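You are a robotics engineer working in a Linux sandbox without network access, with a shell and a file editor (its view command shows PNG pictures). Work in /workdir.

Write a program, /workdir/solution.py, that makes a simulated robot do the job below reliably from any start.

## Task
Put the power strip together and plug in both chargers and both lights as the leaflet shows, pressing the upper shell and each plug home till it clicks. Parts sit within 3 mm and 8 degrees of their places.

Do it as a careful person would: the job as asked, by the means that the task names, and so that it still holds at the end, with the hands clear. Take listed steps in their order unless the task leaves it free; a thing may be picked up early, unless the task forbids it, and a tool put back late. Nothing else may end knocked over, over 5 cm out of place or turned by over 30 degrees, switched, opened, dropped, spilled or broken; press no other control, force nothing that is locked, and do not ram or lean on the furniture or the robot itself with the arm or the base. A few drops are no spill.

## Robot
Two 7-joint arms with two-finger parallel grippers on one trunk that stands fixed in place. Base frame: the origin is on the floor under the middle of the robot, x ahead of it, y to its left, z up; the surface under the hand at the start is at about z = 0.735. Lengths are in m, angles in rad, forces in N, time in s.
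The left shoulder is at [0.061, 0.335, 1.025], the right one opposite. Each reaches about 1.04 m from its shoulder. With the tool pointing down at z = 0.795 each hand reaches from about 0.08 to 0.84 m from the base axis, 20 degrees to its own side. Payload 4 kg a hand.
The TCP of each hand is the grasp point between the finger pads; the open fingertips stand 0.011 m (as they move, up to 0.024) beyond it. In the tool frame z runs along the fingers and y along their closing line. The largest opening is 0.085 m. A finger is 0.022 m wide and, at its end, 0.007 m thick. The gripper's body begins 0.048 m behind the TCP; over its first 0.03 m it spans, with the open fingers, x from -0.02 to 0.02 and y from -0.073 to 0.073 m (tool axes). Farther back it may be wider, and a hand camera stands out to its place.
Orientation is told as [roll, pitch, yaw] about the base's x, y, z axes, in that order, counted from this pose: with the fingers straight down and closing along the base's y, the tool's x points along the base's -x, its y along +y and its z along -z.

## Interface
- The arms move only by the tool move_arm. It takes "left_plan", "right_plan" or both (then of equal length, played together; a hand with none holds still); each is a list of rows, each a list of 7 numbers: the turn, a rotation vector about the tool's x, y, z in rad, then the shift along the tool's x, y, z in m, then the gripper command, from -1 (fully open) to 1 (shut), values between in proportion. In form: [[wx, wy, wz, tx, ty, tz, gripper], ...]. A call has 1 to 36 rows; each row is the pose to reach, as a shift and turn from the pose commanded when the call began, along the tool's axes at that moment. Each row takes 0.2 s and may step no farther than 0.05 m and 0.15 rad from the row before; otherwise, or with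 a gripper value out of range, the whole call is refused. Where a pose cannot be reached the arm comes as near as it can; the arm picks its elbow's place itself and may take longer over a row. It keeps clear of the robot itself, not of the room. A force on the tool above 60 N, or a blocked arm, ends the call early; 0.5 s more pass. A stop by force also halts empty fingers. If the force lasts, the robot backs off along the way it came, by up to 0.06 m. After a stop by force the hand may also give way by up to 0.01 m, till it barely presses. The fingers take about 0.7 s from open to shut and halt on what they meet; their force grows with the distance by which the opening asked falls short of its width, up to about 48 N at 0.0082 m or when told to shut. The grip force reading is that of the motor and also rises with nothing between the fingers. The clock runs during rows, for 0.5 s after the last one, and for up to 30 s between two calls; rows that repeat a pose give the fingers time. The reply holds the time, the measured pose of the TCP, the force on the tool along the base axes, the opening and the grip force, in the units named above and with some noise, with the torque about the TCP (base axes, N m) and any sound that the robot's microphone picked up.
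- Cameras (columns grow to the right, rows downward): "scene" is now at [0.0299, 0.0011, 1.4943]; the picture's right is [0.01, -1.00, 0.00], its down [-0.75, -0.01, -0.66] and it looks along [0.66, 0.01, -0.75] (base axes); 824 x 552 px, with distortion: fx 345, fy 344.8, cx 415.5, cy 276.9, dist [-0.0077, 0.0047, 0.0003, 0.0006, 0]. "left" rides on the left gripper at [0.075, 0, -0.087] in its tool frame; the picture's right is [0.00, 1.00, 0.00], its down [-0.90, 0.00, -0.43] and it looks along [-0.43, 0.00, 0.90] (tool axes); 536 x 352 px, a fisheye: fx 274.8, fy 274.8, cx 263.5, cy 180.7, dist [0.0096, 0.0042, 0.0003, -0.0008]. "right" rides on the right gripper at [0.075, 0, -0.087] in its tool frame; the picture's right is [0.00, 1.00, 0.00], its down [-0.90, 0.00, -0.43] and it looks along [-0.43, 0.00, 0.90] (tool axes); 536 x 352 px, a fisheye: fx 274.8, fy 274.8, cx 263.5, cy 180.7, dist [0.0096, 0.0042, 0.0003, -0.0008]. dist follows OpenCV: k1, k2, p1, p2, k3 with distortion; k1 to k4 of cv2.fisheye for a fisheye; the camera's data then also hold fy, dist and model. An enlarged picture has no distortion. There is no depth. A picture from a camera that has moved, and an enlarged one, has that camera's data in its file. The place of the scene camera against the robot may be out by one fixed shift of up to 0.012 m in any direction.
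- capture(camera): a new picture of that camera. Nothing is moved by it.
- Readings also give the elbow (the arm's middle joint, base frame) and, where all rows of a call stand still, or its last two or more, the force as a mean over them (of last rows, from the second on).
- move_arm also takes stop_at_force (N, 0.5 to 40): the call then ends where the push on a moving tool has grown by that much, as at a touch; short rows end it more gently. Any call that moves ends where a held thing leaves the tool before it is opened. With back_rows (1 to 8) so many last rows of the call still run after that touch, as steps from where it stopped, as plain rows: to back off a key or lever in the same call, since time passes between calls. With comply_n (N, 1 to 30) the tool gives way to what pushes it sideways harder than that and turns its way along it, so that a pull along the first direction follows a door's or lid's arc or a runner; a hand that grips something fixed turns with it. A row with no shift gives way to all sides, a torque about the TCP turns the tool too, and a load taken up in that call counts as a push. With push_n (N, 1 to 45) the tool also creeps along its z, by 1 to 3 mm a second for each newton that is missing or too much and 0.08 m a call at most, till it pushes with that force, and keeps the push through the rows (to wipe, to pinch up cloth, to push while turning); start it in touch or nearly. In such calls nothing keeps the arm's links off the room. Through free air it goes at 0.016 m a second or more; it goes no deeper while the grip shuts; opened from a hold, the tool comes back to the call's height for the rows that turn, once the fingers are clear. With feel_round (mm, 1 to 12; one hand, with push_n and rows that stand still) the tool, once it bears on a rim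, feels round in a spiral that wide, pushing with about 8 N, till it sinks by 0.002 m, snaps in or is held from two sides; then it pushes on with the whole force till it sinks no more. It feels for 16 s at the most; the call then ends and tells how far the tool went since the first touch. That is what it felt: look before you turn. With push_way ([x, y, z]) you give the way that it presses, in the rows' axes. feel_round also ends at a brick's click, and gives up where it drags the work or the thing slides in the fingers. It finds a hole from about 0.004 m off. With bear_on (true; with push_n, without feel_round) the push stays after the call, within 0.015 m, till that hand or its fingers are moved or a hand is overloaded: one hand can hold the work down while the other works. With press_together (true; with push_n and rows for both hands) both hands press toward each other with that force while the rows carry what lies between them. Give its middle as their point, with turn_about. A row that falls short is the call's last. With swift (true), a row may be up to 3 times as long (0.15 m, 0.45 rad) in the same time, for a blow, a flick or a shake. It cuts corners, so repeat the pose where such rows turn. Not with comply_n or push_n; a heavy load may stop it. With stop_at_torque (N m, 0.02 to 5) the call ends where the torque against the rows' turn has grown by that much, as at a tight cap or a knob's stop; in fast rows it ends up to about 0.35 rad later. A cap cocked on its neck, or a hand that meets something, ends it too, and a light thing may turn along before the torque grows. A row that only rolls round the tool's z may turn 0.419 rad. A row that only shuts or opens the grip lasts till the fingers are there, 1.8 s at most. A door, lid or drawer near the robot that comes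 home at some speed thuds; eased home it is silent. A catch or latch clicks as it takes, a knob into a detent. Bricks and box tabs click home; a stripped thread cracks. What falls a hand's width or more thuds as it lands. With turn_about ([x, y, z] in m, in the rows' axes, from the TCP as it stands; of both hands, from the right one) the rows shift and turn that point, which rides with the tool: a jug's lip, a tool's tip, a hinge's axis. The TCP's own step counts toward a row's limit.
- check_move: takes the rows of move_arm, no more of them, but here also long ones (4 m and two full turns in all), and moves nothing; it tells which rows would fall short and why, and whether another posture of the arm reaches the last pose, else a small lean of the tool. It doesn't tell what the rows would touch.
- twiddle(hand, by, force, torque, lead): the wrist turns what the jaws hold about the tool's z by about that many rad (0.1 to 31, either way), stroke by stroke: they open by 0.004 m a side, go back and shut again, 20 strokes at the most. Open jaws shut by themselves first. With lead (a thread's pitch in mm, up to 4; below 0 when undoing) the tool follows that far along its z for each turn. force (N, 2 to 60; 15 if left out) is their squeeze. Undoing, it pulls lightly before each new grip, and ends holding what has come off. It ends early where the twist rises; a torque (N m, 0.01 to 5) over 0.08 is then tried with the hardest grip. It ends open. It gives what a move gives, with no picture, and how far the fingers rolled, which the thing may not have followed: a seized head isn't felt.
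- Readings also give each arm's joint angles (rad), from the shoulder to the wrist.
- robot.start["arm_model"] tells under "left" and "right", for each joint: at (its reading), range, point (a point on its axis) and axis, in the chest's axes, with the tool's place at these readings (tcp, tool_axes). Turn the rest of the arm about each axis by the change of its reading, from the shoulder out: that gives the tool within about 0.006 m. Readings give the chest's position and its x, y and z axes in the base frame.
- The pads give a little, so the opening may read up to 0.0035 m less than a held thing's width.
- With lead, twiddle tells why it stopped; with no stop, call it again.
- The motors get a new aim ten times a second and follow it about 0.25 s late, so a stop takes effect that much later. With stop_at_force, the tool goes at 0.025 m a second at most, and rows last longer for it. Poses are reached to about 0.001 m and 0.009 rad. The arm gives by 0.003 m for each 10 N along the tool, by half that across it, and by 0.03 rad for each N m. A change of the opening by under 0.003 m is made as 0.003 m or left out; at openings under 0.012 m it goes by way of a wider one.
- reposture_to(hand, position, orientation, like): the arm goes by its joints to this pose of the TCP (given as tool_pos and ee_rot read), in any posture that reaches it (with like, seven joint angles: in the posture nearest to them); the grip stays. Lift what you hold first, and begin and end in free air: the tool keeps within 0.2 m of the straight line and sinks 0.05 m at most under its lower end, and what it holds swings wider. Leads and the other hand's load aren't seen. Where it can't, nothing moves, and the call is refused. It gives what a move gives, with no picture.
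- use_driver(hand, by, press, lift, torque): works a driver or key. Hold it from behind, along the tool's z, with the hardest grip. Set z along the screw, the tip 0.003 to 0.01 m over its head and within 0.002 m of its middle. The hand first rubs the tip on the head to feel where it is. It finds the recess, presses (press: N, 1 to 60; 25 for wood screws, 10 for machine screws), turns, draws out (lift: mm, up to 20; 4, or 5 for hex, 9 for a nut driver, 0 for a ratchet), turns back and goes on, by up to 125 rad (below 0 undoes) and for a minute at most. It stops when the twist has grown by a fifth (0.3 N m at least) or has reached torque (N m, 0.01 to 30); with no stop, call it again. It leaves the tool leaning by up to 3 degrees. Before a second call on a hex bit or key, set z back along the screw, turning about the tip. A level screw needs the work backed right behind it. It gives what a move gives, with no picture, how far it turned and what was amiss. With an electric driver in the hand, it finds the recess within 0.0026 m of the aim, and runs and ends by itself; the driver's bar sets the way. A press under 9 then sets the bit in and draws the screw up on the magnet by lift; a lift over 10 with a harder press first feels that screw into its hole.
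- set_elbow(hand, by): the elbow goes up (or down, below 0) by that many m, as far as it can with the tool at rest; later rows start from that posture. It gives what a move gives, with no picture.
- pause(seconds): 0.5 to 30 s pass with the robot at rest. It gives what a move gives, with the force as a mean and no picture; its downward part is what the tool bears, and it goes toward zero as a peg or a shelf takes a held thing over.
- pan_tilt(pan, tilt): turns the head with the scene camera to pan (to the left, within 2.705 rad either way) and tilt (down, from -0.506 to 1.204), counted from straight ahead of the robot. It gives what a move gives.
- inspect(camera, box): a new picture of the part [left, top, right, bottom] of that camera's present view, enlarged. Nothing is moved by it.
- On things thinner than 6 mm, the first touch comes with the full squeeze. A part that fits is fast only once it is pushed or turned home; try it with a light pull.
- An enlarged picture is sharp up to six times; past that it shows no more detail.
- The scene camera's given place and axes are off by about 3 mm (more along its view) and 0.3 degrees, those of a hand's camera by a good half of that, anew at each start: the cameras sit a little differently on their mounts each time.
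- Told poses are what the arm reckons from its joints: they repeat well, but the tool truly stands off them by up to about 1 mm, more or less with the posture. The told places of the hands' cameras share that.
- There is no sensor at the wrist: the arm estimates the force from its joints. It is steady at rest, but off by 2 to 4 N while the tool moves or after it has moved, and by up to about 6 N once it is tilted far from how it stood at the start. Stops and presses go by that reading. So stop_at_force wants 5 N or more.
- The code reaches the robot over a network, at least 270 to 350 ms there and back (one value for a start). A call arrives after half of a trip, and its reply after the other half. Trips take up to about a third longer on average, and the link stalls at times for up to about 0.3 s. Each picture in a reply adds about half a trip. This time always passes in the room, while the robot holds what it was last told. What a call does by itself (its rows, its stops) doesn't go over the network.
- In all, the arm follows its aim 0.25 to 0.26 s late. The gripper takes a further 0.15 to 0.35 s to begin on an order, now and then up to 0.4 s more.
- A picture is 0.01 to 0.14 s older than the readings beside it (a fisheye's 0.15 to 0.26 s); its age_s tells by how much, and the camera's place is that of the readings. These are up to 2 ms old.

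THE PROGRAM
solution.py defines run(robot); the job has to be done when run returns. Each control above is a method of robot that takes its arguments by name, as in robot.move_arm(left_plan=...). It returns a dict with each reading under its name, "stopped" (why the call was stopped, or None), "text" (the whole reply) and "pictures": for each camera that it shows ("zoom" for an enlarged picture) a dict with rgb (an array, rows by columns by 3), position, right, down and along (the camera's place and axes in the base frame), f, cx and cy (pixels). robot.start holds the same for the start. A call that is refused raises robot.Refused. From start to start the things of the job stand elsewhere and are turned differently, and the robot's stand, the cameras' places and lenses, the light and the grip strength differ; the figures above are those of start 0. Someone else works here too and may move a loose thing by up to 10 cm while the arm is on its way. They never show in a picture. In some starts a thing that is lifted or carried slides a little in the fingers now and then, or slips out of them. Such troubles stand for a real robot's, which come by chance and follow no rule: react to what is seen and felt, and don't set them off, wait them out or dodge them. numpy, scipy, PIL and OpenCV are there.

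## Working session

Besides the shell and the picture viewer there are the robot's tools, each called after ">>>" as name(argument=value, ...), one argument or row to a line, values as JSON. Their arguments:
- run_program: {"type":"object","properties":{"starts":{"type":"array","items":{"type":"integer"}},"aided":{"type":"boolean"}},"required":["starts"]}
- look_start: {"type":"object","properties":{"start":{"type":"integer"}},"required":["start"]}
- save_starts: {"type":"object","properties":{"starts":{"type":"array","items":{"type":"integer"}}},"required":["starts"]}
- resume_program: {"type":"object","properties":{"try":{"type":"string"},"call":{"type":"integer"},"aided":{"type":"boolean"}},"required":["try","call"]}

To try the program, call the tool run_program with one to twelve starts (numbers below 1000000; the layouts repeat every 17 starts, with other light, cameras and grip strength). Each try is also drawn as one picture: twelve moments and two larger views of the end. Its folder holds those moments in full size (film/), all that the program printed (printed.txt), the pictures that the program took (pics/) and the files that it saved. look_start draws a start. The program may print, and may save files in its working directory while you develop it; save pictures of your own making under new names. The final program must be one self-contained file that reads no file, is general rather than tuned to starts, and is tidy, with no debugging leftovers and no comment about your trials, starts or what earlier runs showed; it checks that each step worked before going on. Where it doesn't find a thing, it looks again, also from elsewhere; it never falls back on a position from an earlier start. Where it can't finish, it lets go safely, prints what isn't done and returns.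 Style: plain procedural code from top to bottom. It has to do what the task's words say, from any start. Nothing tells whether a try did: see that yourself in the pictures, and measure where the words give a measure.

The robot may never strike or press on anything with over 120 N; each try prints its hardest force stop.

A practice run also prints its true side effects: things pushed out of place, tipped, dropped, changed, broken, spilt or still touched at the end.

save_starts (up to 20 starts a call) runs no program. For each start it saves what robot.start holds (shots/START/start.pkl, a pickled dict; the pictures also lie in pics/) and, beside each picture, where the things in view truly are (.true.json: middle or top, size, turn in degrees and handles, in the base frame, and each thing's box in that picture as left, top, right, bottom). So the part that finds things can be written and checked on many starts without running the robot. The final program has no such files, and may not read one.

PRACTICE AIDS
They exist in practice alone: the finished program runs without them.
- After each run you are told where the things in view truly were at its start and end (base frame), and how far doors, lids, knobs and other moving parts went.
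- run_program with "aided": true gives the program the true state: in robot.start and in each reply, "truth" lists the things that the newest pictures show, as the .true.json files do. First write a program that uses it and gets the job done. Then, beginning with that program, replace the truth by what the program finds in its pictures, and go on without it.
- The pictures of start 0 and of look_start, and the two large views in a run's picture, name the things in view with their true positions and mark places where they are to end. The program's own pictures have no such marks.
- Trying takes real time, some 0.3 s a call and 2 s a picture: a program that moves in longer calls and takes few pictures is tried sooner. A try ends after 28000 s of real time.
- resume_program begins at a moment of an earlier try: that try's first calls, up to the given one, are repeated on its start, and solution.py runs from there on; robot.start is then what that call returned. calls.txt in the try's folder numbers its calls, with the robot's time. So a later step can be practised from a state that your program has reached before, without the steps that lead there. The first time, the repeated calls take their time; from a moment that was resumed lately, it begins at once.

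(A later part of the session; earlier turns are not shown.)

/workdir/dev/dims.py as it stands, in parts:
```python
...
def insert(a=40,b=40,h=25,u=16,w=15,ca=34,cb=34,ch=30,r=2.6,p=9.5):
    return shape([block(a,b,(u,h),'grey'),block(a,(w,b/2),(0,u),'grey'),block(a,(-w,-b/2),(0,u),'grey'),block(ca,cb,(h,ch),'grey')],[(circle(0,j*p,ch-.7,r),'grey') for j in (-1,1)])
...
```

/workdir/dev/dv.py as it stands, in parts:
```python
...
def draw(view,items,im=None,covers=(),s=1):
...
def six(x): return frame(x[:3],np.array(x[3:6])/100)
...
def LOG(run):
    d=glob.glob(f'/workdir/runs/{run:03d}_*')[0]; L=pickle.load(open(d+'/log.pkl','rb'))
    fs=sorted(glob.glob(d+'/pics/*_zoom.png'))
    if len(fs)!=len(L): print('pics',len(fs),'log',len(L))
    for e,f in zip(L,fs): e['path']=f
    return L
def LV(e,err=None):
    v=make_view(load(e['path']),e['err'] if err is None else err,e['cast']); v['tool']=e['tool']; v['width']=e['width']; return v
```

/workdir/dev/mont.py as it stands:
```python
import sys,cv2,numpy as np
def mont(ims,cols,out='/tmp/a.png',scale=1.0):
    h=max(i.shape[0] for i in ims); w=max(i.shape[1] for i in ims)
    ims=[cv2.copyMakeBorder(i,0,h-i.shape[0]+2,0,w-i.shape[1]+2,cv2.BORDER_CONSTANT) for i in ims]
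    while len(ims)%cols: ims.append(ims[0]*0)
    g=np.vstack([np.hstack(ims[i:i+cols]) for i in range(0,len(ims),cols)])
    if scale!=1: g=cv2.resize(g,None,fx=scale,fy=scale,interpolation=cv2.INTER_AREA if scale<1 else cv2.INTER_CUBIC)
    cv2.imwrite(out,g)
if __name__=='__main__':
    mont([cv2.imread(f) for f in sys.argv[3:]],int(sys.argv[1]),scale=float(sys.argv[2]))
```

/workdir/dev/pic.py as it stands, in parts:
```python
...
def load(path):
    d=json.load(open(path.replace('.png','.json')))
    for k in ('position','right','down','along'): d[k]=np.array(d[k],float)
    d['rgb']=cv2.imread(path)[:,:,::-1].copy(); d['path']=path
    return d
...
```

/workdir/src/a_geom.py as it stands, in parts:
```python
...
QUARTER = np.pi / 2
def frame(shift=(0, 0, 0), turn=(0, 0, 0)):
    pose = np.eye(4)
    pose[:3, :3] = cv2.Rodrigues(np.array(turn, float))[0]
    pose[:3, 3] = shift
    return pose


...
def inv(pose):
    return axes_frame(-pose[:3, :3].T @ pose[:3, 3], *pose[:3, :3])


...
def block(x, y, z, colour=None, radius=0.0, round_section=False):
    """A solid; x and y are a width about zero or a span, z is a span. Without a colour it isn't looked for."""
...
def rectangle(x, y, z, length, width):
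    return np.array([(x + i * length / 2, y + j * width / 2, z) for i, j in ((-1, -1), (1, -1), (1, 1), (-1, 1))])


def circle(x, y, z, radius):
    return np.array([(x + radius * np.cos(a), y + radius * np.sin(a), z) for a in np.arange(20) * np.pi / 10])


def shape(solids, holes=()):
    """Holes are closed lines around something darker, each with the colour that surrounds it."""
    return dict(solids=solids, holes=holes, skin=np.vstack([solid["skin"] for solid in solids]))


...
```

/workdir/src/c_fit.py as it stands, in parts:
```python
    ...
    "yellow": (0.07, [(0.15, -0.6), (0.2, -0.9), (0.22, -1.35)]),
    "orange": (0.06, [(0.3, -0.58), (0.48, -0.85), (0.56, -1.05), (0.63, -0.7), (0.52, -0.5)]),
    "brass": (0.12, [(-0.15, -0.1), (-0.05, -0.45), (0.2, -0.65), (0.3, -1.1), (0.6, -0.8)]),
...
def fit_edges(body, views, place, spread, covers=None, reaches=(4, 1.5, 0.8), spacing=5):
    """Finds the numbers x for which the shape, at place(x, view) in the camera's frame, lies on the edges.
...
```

View /tmp/a.png

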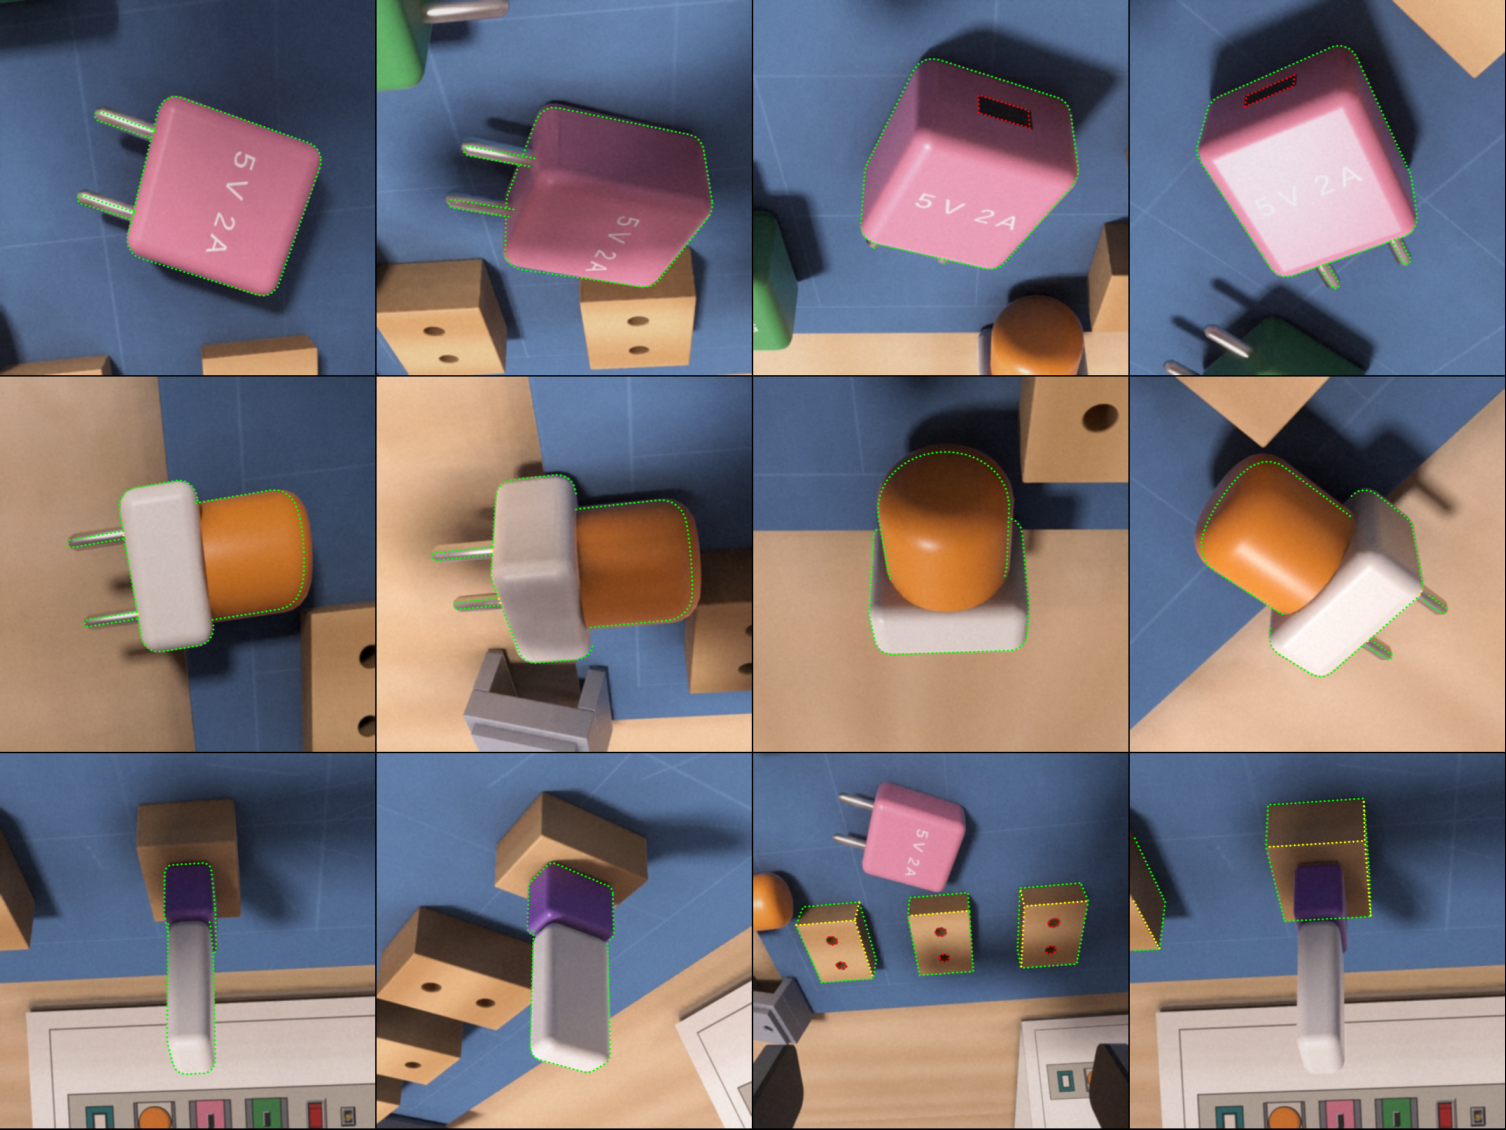

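```bash
cd /workdir
cat > src/b_models.py <<'EOF'

# ---------------------------------------------------------------------------
# The kit. In a part's own frame x runs along the strip, y across it and z up from its foot.
# The strip's frame lies on the board under the lower shell's middle, with x away from "MAINS IN".
# ---------------------------------------------------------------------------

TABLE_HEIGHT = 735.0
BOARD_THICKNESS = 9.0
BOARD_MIDDLE = np.array([0.0, 60.0, 0.0])
SHELL_FLOOR = 3.0
STRIP_TOP = 32.6
SOCKETS = (-36.0, 12.0, 60.0)
WINDOWS = [(-104, 11.2, 15.2), (-77, 16.8, 31.1), *[(x, 35.2, 35.2) for x in SOCKETS], (108, 23.0, 31.2)]
PINS = [block(3.6, (y - 1.8, y + 1.8), (-15, 2), "grey", 1.79, True) for y in (-9.5, 9.5)]

JIG = shape(
    [block((i * 70.2, i * 109.8), (j * 27.7, j * 38.7), (4.49, 4.5), "wood") for i in (-1, 1) for j in (-1, 1)]
    + [block((i * 135.6, i * 146.6), 39.6, (4.49, 4.5), "wood") for i in (-1, 1)]
    + [block((x - 16, x + 16), (118, 162), (0, 16.8), "wood") for x in (200, 260, 320)]
    + [block((123, 147), (124, 156), (0, 13.8), "wood")]
    + [block(265, 49, (0, 12)), block(270, 54, (0, 3))]
    + [block((x - 8, x + 8), (y - 9, y + 9), (0, 5)) for x in (-70, 40) for y in (105, 165)])
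BOARD = shape([block(740, (-90, 210), (-BOARD_THICKNESS, 0)), block(1400, 1000, (-60, -BOARD_THICKNESS))])
LEAFLET = shape([block(430, (0, 340), (-60, 0))])
LEAFLET_PLACE = frame((0, 236, -BOARD_THICKNESS), (0.945, 0, 0))


def charger(colour):
    return shape([block(24, 36, (0, 40), colour, 4.0), *PINS], [(rectangle(0, 0, 40, 5, 11.5), colour)])


def grip_face(axis, width, first, second):
    """Two flat faces that the jaws can take: the axis between them and their spans along the other axes."""
    spans = [(-s / 2, s / 2) if np.isscalar(s) else s for s in (first, second)]
    spans.insert(axis % 3, (-width / 2, width / 2) if np.isscalar(width) else width)
    return dict(axis=axis, low=np.array(spans, float)[:, 0], high=np.array(spans, float)[:, 1])


def module_faces(length):
    return [grip_face(1, 40, length, (2, 25.5)), grip_face(0, length, 40, (2, 25.5))]


CHARGER_FACES = [grip_face(1, 36, 17, (3.5, 36.5)), grip_face(0, 24, 29, (3.5, 36.5)), grip_face(2, (0, 40), 17, 29)]

# For each kind of part: its shape, the colour that gives it away, the faces to grip, how far it must
# rise to be clear of its seat, and whether it may go in turned by half a turn.
KINDS = {
    "contact bar": dict(
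        body=shape([block(147, 3, (0.5, 13.5), "brass")]), colour="brass", depth=10, reversible=True,
        faces=[grip_face(1, 3, 147, (0, 13.5)), grip_face(2, (0, 13.5), 147, 3)]),
    "overload breaker": dict(
        body=shape([block(14, 40, (1.3, 25.5), "yellow"), block(10, 14, (25.5, 28), "grey"),
                    block(5, 5, (28, 32.8), "yellow", 0.6, True)]),
        colour="yellow", depth=10, reversible=True, faces=module_faces(14)),
    "rocker module": dict(
        body=shape([block(22, 40, (1.3, 25.5), "grey"), block(16, 30, (25.5, 29.5)),
                    block(12, 24, (30, 30.01), "red"), block(10, 16, (30, 33.5))]),
        colour="red", depth=10, reversible=True, faces=module_faces(22)),
    "charging module": dict(
        body=shape([block(30, 40, (1.3, 25.5), "teal"), block(21, 29, (25.5, 29.6), "teal")],
                   [(rectangle(0, 0, 29.4, 5, 12.8), "teal")]),
        colour="teal", depth=10, reversible=False, faces=module_faces(30)),
    "socket insert": dict(
        body=shape([block(40, 40, (15.7, 25.5), "grey"), block(40, (14.4, 20), (1.3, 15.7), "grey"),
                    block(40, (-20, -14.4), (1.3, 15.7), "grey"), block(33.4, 33.4, (25.5, 29.6), "grey")],
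                   [(circle(0, y, 29.4, 2.7), "grey") for y in (-9.5, 9.5)]),
        colour="grey", depth=14, reversible=True,
        faces=[grip_face(1, 40, 40, (2, 25.5)), grip_face(0, 40, 40, (15.7, 25.5)), grip_face(2, (0, 29.6), 33, 33)]),
    "upper shell": dict(
        body=shape([block(270, 54, (0, 29.5), "grey")],
                   [(rectangle(x, 0, 29.5, length, width), "grey") for x, length, width in WINDOWS]),
        colour="grey", depth=34, reversible=False, faces=[grip_face(1, 54, 270, (0, 29.5))]),
    "green charger": dict(body=charger("green"), colour="green", depth=15, reversible=True, faces=CHARGER_FACES),
    "pink charger": dict(body=charger("pink"), colour="pink", depth=15, reversible=True, faces=CHARGER_FACES),
    "night light": dict(
        body=shape([block(30, 36, (0, 18), "grey", 4.0), block(28, 28, (10, 44), "orange", 8.0, True), *PINS]),
        colour="orange", depth=15, reversible=True,
        faces=[grip_face(1, 36, 23, (3.5, 14.5)), grip_face(0, 30, 29, (3.5, 14.5))]),
    "stick lamp": dict(
        body=shape([block(12, 20, (0, 16), "purple", 2.0), block(10, 18, (13, 50), "grey", 3.0),
                    block(4.4, 12, (-11, 0))]),
        colour="purple", depth=11, reversible=False,
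        faces=[grip_face(0, 10, 13, (24, 47.5)), grip_face(1, 18, 5, (24, 47.5)), grip_face(1, 20, 9, (1.5, 14.5))]),
}


# ---------------------------------------------------------------------------
# The hand, in the tool's frame.
# ---------------------------------------------------------------------------

def fingertip(opening):
    """How far the fingertips stand beyond the tool's point."""
    return 57.15 * np.sqrt(1 - (opening / 114.3 - 0.087) ** 2) - 32.3


def finger_solids(opening):
    tip, inner = fingertip(opening), opening / 2
    return [block(width, (side * (inner + near), side * (inner + far)), (tip - high, tip - low))
            for width, near, far, low, high in ((22, 0, 7.2, 0, 38), (20, 5, 15, 17, 32), (28, 0, 24, 30, 44),
                                                (40, -2, 33, 40, 66)) for side in (-1, 1)]


HAND_BODY = [block(40, 146, (-100, -52)), block(90, 90, (-310, -78), None, 15.0, True),
             block((58, 106), 32, (-124, -78)), block((40, 88), 96, (-168, -122)), block((-64, -35), 56, (-130, -80))]


def surface_points(solids, spacings):
    clouds = []
    for solid, spacing in zip(solids, spacings):
        steps = [np.linspace(-1, 1, int(np.ceil(2 * half / spacing)) + 1) for half in solid["half"]]
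        grid = np.stack(np.meshgrid(*steps), -1).reshape(-1, 3)
        grid = grid[np.abs(grid).max(1) > 0.999]
        if solid["round"]:
            grid[:, :2] /= np.maximum(np.linalg.norm(grid[:, :2], axis=1), 1)[:, None]
        clouds.append(solid["middle"] + grid * solid["half"])
    return np.vstack(clouds)


HAND_BODY_POINTS = surface_points(HAND_BODY, (20, 30, 16, 24, 16))

EOF
sed -i 's/(0.63, -0.7), (0.52, -0.5)\])/(0.63, -0.7), (0.48, -0.36)])/' src/c_fit.py
cat > /tmp/t.py <<'EOF'
exec(open('/workdir/dev/dv.py').read())
L=LOG(6); E,ER=pickle.load(open('/tmp/E6.pkl','rb')); ims=[]
S=frame((610,40,744),(0,0,-QUARTER))
def paint(solids): return shape([dict(s,colour='grey') for s in solids])
v=LV(L[18]); x,l,sh=fit_edges(JIG,[v],lambda x,v:inv(v['told']@six(x))@S,[8,8,8,.3,.3,.3],reaches=(15,5,2,1)); print(x,sh); ES=six(x)
v=LV(L[18],ES); ims.append(draw(v,[(paint(finger_solids(40)+HAND_BODY),L[17]['tool']),(JIG,S)]))
v=LV(L[22],ES); T=frame((480,150,950),(0,-0.8,0))@frame(turn=(0,0,0.1))@frame(turn=(0,np.pi,0)); ims.append(draw(v,[(paint(finger_solids(40)+HAND_BODY),T)]))
for i in (17,19):
    v=LV(L[i],E); ims.append(draw(v,[(paint(finger_solids(L[i]['width'])),L[i]['tool'])]))
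mont(ims,2,scale=0.85)
EOF
time python3 /tmp/t.py
```

```text
[ 8.86 -3.28 -2.39 -0.2   0.22 -0.32] 0.5018326133310022
real	0m0.874s
user	0m0.671s
sys	0m0.123s
```

View /tmp/a.png

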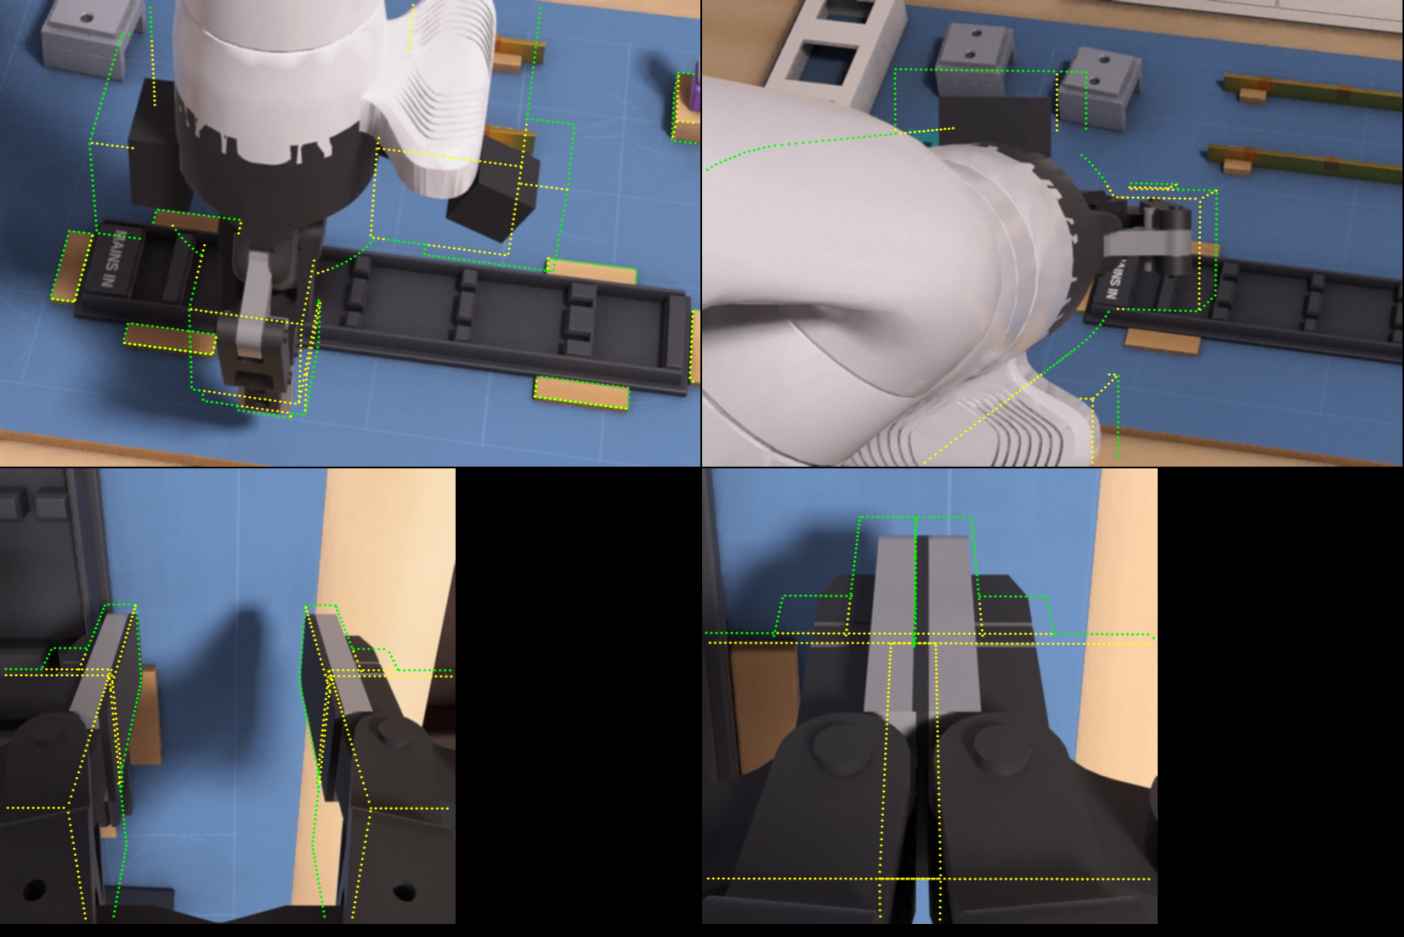

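```bash
cd /workdir && ls -la . src dev runs && cat src/a_geom.py src/b_models.py
```

```text
.:
total 64
drwxr-xr-x  8 agent agent  4096 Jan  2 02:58 .
drwxr-xr-x 22 root  root   4096 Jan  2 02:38 ..
drwxr-xr-x  2 agent agent  4096 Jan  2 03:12 dev
drwxr-xr-x  2 agent agent  4096 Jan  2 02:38 pics
drwxr-xr-x  7 agent agent  4096 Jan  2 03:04 runs
drwxr-xr-x 19 agent agent  4096 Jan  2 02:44 shots
-rw-r--r--  1 agent agent 27086 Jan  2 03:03 solution.py
drwxr-xr-x  2 agent agent  4096 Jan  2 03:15 src
drwxr-xr-x  3 agent agent  4096 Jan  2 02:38 start0

dev:
total 32
drwxr-xr-x 2 agent agent 4096 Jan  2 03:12 .
drwxr-xr-x 8 agent agent 4096 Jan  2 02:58 ..
-rw-r--r-- 1 agent agent 1857 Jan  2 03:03 debug.py
-rw-r--r-- 1 agent agent 2250 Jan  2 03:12 dims.py
-rw-r--r-- 1 agent agent 3206 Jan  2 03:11 dv.py
-rw-r--r-- 1 agent agent  617 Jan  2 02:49 mont.py
-rw-r--r-- 1 agent agent 1724 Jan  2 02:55 pic.py
-rw-r--r-- 1 agent agent 3290 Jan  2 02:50 xlib.py

runs:
total 28
drwxr-xr-x 7 agent agent 4096 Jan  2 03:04 .
drwxr-xr-x 8 agent agent 4096 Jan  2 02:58 ..
drwxr-xr-x 4 agent agent 4096 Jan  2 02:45 002_start8
drwxr-xr-x 3 agent agent 4096 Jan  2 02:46 003_start5
drwxr-xr-x 4 agent agent 4096 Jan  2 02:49 004_start8
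drwxr-xr-x 4 agent agent 4096 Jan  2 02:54 005_start13
drwxr-xr-x 4 agent agent 4096 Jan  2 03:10 006_start7

src:
total 44
drwxr-xr-x 2 agent agent  4096 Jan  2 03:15 .
drwxr-xr-x 8 agent agent  4096 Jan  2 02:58 ..
-rw-r--r-- 1 agent agent  4881 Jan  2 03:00 a_geom.py
-rw-r--r-- 1 agent agent  6537 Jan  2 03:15 b_models.py
-rw-r--r-- 1 agent agent 11088 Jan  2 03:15 c_fit.py
-rw-r--r-- 1 agent agent  5428 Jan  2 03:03 d_arm.py
import itertools
import re

import cv2
import numpy as np
from scipy.spatial.transform import Rotation

# ---------------------------------------------------------------------------
# Rigid frames. All lengths in this file are millimetres, all angles radians.
# ---------------------------------------------------------------------------

EX, EY, EZ = np.eye(3)
QUARTER = np.pi / 2


def frame(shift=(0, 0, 0), turn=(0, 0, 0)):
    pose = np.eye(4)
    pose[:3, :3] = cv2.Rodrigues(np.array(turn, float))[0]
    pose[:3, 3] = shift
    return pose


def axes_frame(origin, x, y, z):
    pose = np.eye(4)
    pose[:3] = np.array([x, y, z, origin], float).T
    return pose


def inv(pose):
    return axes_frame(-pose[:3, :3].T @ pose[:3, 3], *pose[:3, :3])


def apply(pose, points):
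    return np.asarray(points, float) @ pose[:3, :3].T + pose[:3, 3]


def turn_of(pose):
    return Rotation.from_matrix(pose[:3, :3]).as_rotvec()


def moved(pose, shift=(0, 0, 0), turn=(0, 0, 0), about=None):
    """The pose turned about a point (its own origin by default) and shifted, in outer axes."""
    about = pose[:3, 3] if about is None else np.asarray(about, float)
    return frame(about + shift, turn) @ frame(-about) @ pose


def raised(pose, height):
    return moved(pose, (0, 0, height))


def unit(vector):
    return vector / (np.linalg.norm(vector, axis=-1, keepdims=True) + 1e-12)


def wrap(angle):
    return (angle + np.pi) % (2 * np.pi) - np.pi


# ---------------------------------------------------------------------------
# Shapes: solids (boxes and cylinders, sharp or rounded) and lines drawn on them.
# ---------------------------------------------------------------------------

SIGNS = np.array(list(itertools.product((-1, 1), repeat=3)), float)
CREASE, BORDER, HOLE = range(3)


def block(x, y, z, colour=None, radius=0.0, round_section=False):
    """A solid; x and y are a width about zero or a span, z is a span. Without a colour it isn't looked for."""
    spans = np.array([(-s / 2, s / 2) if np.isscalar(s) else sorted(s) for s in (x, y, z)], float)
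    middle, half = spans.mean(1), (spans[:, 1] - spans[:, 0]) / 2
    if round_section:
        around, up = np.meshgrid(np.linspace(0, 2 * np.pi, 40, endpoint=False), np.linspace(0, QUARTER, 7))
        out = half[0] - radius + radius * np.cos(up)
        cap = np.stack([out * np.cos(around), out * np.sin(around), half[2] - radius + radius * np.sin(up)], -1)
        skin = np.vstack([cap.reshape(-1, 3), cap.reshape(-1, 3) * (1, 1, -1)])
    elif radius:
        around, up = np.meshgrid(np.linspace(0, QUARTER, 6), np.linspace(0, QUARTER, 6))
        ball = np.stack([np.cos(up) * np.cos(around), np.cos(up) * np.sin(around), np.sin(up)], -1).reshape(-1, 3)
        skin = (SIGNS[:, None] * (half - radius + radius * ball)).reshape(-1, 3)
    else:
        skin = SIGNS * half
    return dict(middle=middle, half=half, radius=radius, round=round_section, colour=colour, skin=skin + middle)


def rectangle(x, y, z, length, width):
    return np.array([(x + i * length / 2, y + j * width / 2, z) for i, j in ((-1, -1), (1, -1), (1, 1), (-1, 1))])


def circle(x, y, z, radius):
    return np.array([(x + radius * np.cos(a), y + radius * np.sin(a), z) for a in np.arange(20) * np.pi / 10])


def shape(solids, holes=()):
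    """Holes are closed lines around something darker, each with the colour that surrounds it."""
    return dict(solids=solids, holes=holes, skin=np.vstack([solid["skin"] for solid in solids]))


def distance_to(body, pose, points):
    """Signed distance of points from a shape that stands at a pose."""
    local = apply(inv(pose), points)
    least = np.full(local.shape[:-1], np.inf)
    for solid in body["solids"]:
        over = np.abs(local - solid["middle"])
        half = solid["half"]
        if solid["round"]:
            over, half = np.stack([np.hypot(over[..., 0], over[..., 1]), over[..., 2]], -1), half[1:]
        over = over - half + solid["radius"]
        gap = np.linalg.norm(np.maximum(over, 0), axis=-1) + np.minimum(over.max(-1), 0) - solid["radius"]
        least = np.minimum(least, gap)
    return least


def hidden_by(body, pose, eye, points, owner=None, grow=-0.25):
    """Which points the shape hides from the eye; a point is never hidden by the solid that owns it."""
    back = inv(pose)
    eye = apply(back, eye)
    ray = apply(back, points) - eye
    ray[np.abs(ray) < 1e-9] = 1e-9
    hidden = np.zeros(len(points), bool)
    for index, solid in enumerate(body["solids"]):
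        half = solid["half"] + grow - 0.1 * solid["radius"]
        a, b = (solid["middle"] - half - eye) / ray, (solid["middle"] + half - eye) / ray
        enter, leave = np.minimum(a, b).max(1), np.maximum(a, b).min(1)
        hit = (enter < leave) & (enter < 1) & (leave > 0)
        hidden |= hit if owner is None else hit & (owner != index)
    return hidden


# ---------------------------------------------------------------------------
# The kit. In a part's own frame x runs along the strip, y across it and z up from its foot.
# The strip's frame lies on the board under the lower shell's middle, with x away from "MAINS IN".
# ---------------------------------------------------------------------------

TABLE_HEIGHT = 735.0
BOARD_THICKNESS = 9.0
BOARD_MIDDLE = np.array([0.0, 60.0, 0.0])
SHELL_FLOOR = 3.0
STRIP_TOP = 32.6
SOCKETS = (-36.0, 12.0, 60.0)
WINDOWS = [(-104, 11.2, 15.2), (-77, 16.8, 31.1), *[(x, 35.2, 35.2) for x in SOCKETS], (108, 23.0, 31.2)]
PINS = [block(3.6, (y - 1.8, y + 1.8), (-15, 2), "grey", 1.79, True) for y in (-9.5, 9.5)]

JIG = shape(
    [block((i * 70.2, i * 109.8), (j * 27.7, j * 38.7), (4.49, 4.5), "wood") for i in (-1, 1) for j in (-1, 1)]
    + [block((i * 135.6, i * 146.6), 39.6, (4.49, 4.5), "wood") for i in (-1, 1)]
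    + [block((x - 16, x + 16), (118, 162), (0, 16.8), "wood") for x in (200, 260, 320)]
    + [block((123, 147), (124, 156), (0, 13.8), "wood")]
    + [block(265, 49, (0, 12)), block(270, 54, (0, 3))]
    + [block((x - 8, x + 8), (y - 9, y + 9), (0, 5)) for x in (-70, 40) for y in (105, 165)])
BOARD = shape([block(740, (-90, 210), (-BOARD_THICKNESS, 0)), block(1400, 1000, (-60, -BOARD_THICKNESS))])
LEAFLET = shape([block(430, (0, 340), (-60, 0))])
LEAFLET_PLACE = frame((0, 236, -BOARD_THICKNESS), (0.945, 0, 0))


def charger(colour):
    return shape([block(24, 36, (0, 40), colour, 4.0), *PINS], [(rectangle(0, 0, 40, 5, 11.5), colour)])


def grip_face(axis, width, first, second):
    """Two flat faces that the jaws can take: the axis between them and their spans along the other axes."""
    spans = [(-s / 2, s / 2) if np.isscalar(s) else s for s in (first, second)]
    spans.insert(axis % 3, (-width / 2, width / 2) if np.isscalar(width) else width)
    return dict(axis=axis, low=np.array(spans, float)[:, 0], high=np.array(spans, float)[:, 1])


def module_faces(length):
    return [grip_face(1, 40, length, (2, 25.5)), grip_face(0, length, 40, (2, 25.5))]


CHARGER_FACES = [grip_face(1, 36, 17, (3.5, 36.5)), grip_face(0, 24, 29, (3.5, 36.5)), grip_face(2, (0, 40), 17, 29)]

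# For each kind of part: its shape, the colour that gives it away, the faces to grip, how far it must
# rise to be clear of its seat, and whether it may go in turned by half a turn.
KINDS = {
    "contact bar": dict(
        body=shape([block(147, 3, (0.5, 13.5), "brass")]), colour="brass", depth=10, reversible=True,
        faces=[grip_face(1, 3, 147, (0, 13.5)), grip_face(2, (0, 13.5), 147, 3)]),
    "overload breaker": dict(
        body=shape([block(14, 40, (1.3, 25.5), "yellow"), block(10, 14, (25.5, 28), "grey"),
                    block(5, 5, (28, 32.8), "yellow", 0.6, True)]),
        colour="yellow", depth=10, reversible=True, faces=module_faces(14)),
    "rocker module": dict(
        body=shape([block(22, 40, (1.3, 25.5), "grey"), block(16, 30, (25.5, 29.5)),
                    block(12, 24, (30, 30.01), "red"), block(10, 16, (30, 33.5))]),
        colour="red", depth=10, reversible=True, faces=module_faces(22)),
    "charging module": dict(
        body=shape([block(30, 40, (1.3, 25.5), "teal"), block(21, 29, (25.5, 29.6), "teal")],
                   [(rectangle(0, 0, 29.4, 5, 12.8), "teal")]),
        colour="teal", depth=10, reversible=False, faces=module_faces(30)),
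    "socket insert": dict(
        body=shape([block(40, 40, (15.7, 25.5), "grey"), block(40, (14.4, 20), (1.3, 15.7), "grey"),
                    block(40, (-20, -14.4), (1.3, 15.7), "grey"), block(33.4, 33.4, (25.5, 29.6), "grey")],
                   [(circle(0, y, 29.4, 2.7), "grey") for y in (-9.5, 9.5)]),
        colour="grey", depth=14, reversible=True,
        faces=[grip_face(1, 40, 40, (2, 25.5)), grip_face(0, 40, 40, (15.7, 25.5)), grip_face(2, (0, 29.6), 33, 33)]),
    "upper shell": dict(
        body=shape([block(270, 54, (0, 29.5), "grey")],
                   [(rectangle(x, 0, 29.5, length, width), "grey") for x, length, width in WINDOWS]),
        colour="grey", depth=34, reversible=False, faces=[grip_face(1, 54, 270, (0, 29.5))]),
    "green charger": dict(body=charger("green"), colour="green", depth=15, reversible=True, faces=CHARGER_FACES),
    "pink charger": dict(body=charger("pink"), colour="pink", depth=15, reversible=True, faces=CHARGER_FACES),
    "night light": dict(
        body=shape([block(30, 36, (0, 18), "grey", 4.0), block(28, 28, (10, 44), "orange", 8.0, True), *PINS]),
        colour="orange", depth=15, reversible=True,
        faces=[grip_face(1, 36, 23, (3.5, 14.5)), grip_face(0, 30, 29, (3.5, 14.5))]),
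    "stick lamp": dict(
        body=shape([block(12, 20, (0, 16), "purple", 2.0), block(10, 18, (13, 50), "grey", 3.0),
                    block(4.4, 12, (-11, 0))]),
        colour="purple", depth=11, reversible=False,
        faces=[grip_face(0, 10, 13, (24, 47.5)), grip_face(1, 18, 5, (24, 47.5)), grip_face(1, 20, 9, (1.5, 14.5))]),
}


# ---------------------------------------------------------------------------
# The hand, in the tool's frame.
# ---------------------------------------------------------------------------

def fingertip(opening):
    """How far the fingertips stand beyond the tool's point."""
    return 57.15 * np.sqrt(1 - (opening / 114.3 - 0.087) ** 2) - 32.3


def finger_solids(opening):
    tip, inner = fingertip(opening), opening / 2
    return [block(width, (side * (inner + near), side * (inner + far)), (tip - high, tip - low))
            for width, near, far, low, high in ((22, 0, 7.2, 0, 38), (20, 5, 15, 17, 32), (28, 0, 24, 30, 44),
                                                (40, -2, 33, 40, 66)) for side in (-1, 1)]


HAND_BODY = [block(40, 146, (-100, -52)), block(90, 90, (-310, -78), None, 15.0, True),
             block((58, 106), 32, (-124, -78)), block((40, 88), 96, (-168, -122)), block((-64, -35), 56, (-130, -80))]


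def surface_points(solids, spacings):
    clouds = []
    for solid, spacing in zip(solids, spacings):
        steps = [np.linspace(-1, 1, int(np.ceil(2 * half / spacing)) + 1) for half in solid["half"]]
        grid = np.stack(np.meshgrid(*steps), -1).reshape(-1, 3)
        grid = grid[np.abs(grid).max(1) > 0.999]
        if solid["round"]:
            grid[:, :2] /= np.maximum(np.linalg.norm(grid[:, :2], axis=1), 1)[:, None]
        clouds.append(solid["middle"] + grid * solid["half"])
    return np.vstack(clouds)


HAND_BODY_POINTS = surface_points(HAND_BODY, (20, 30, 16, 24, 16))
```

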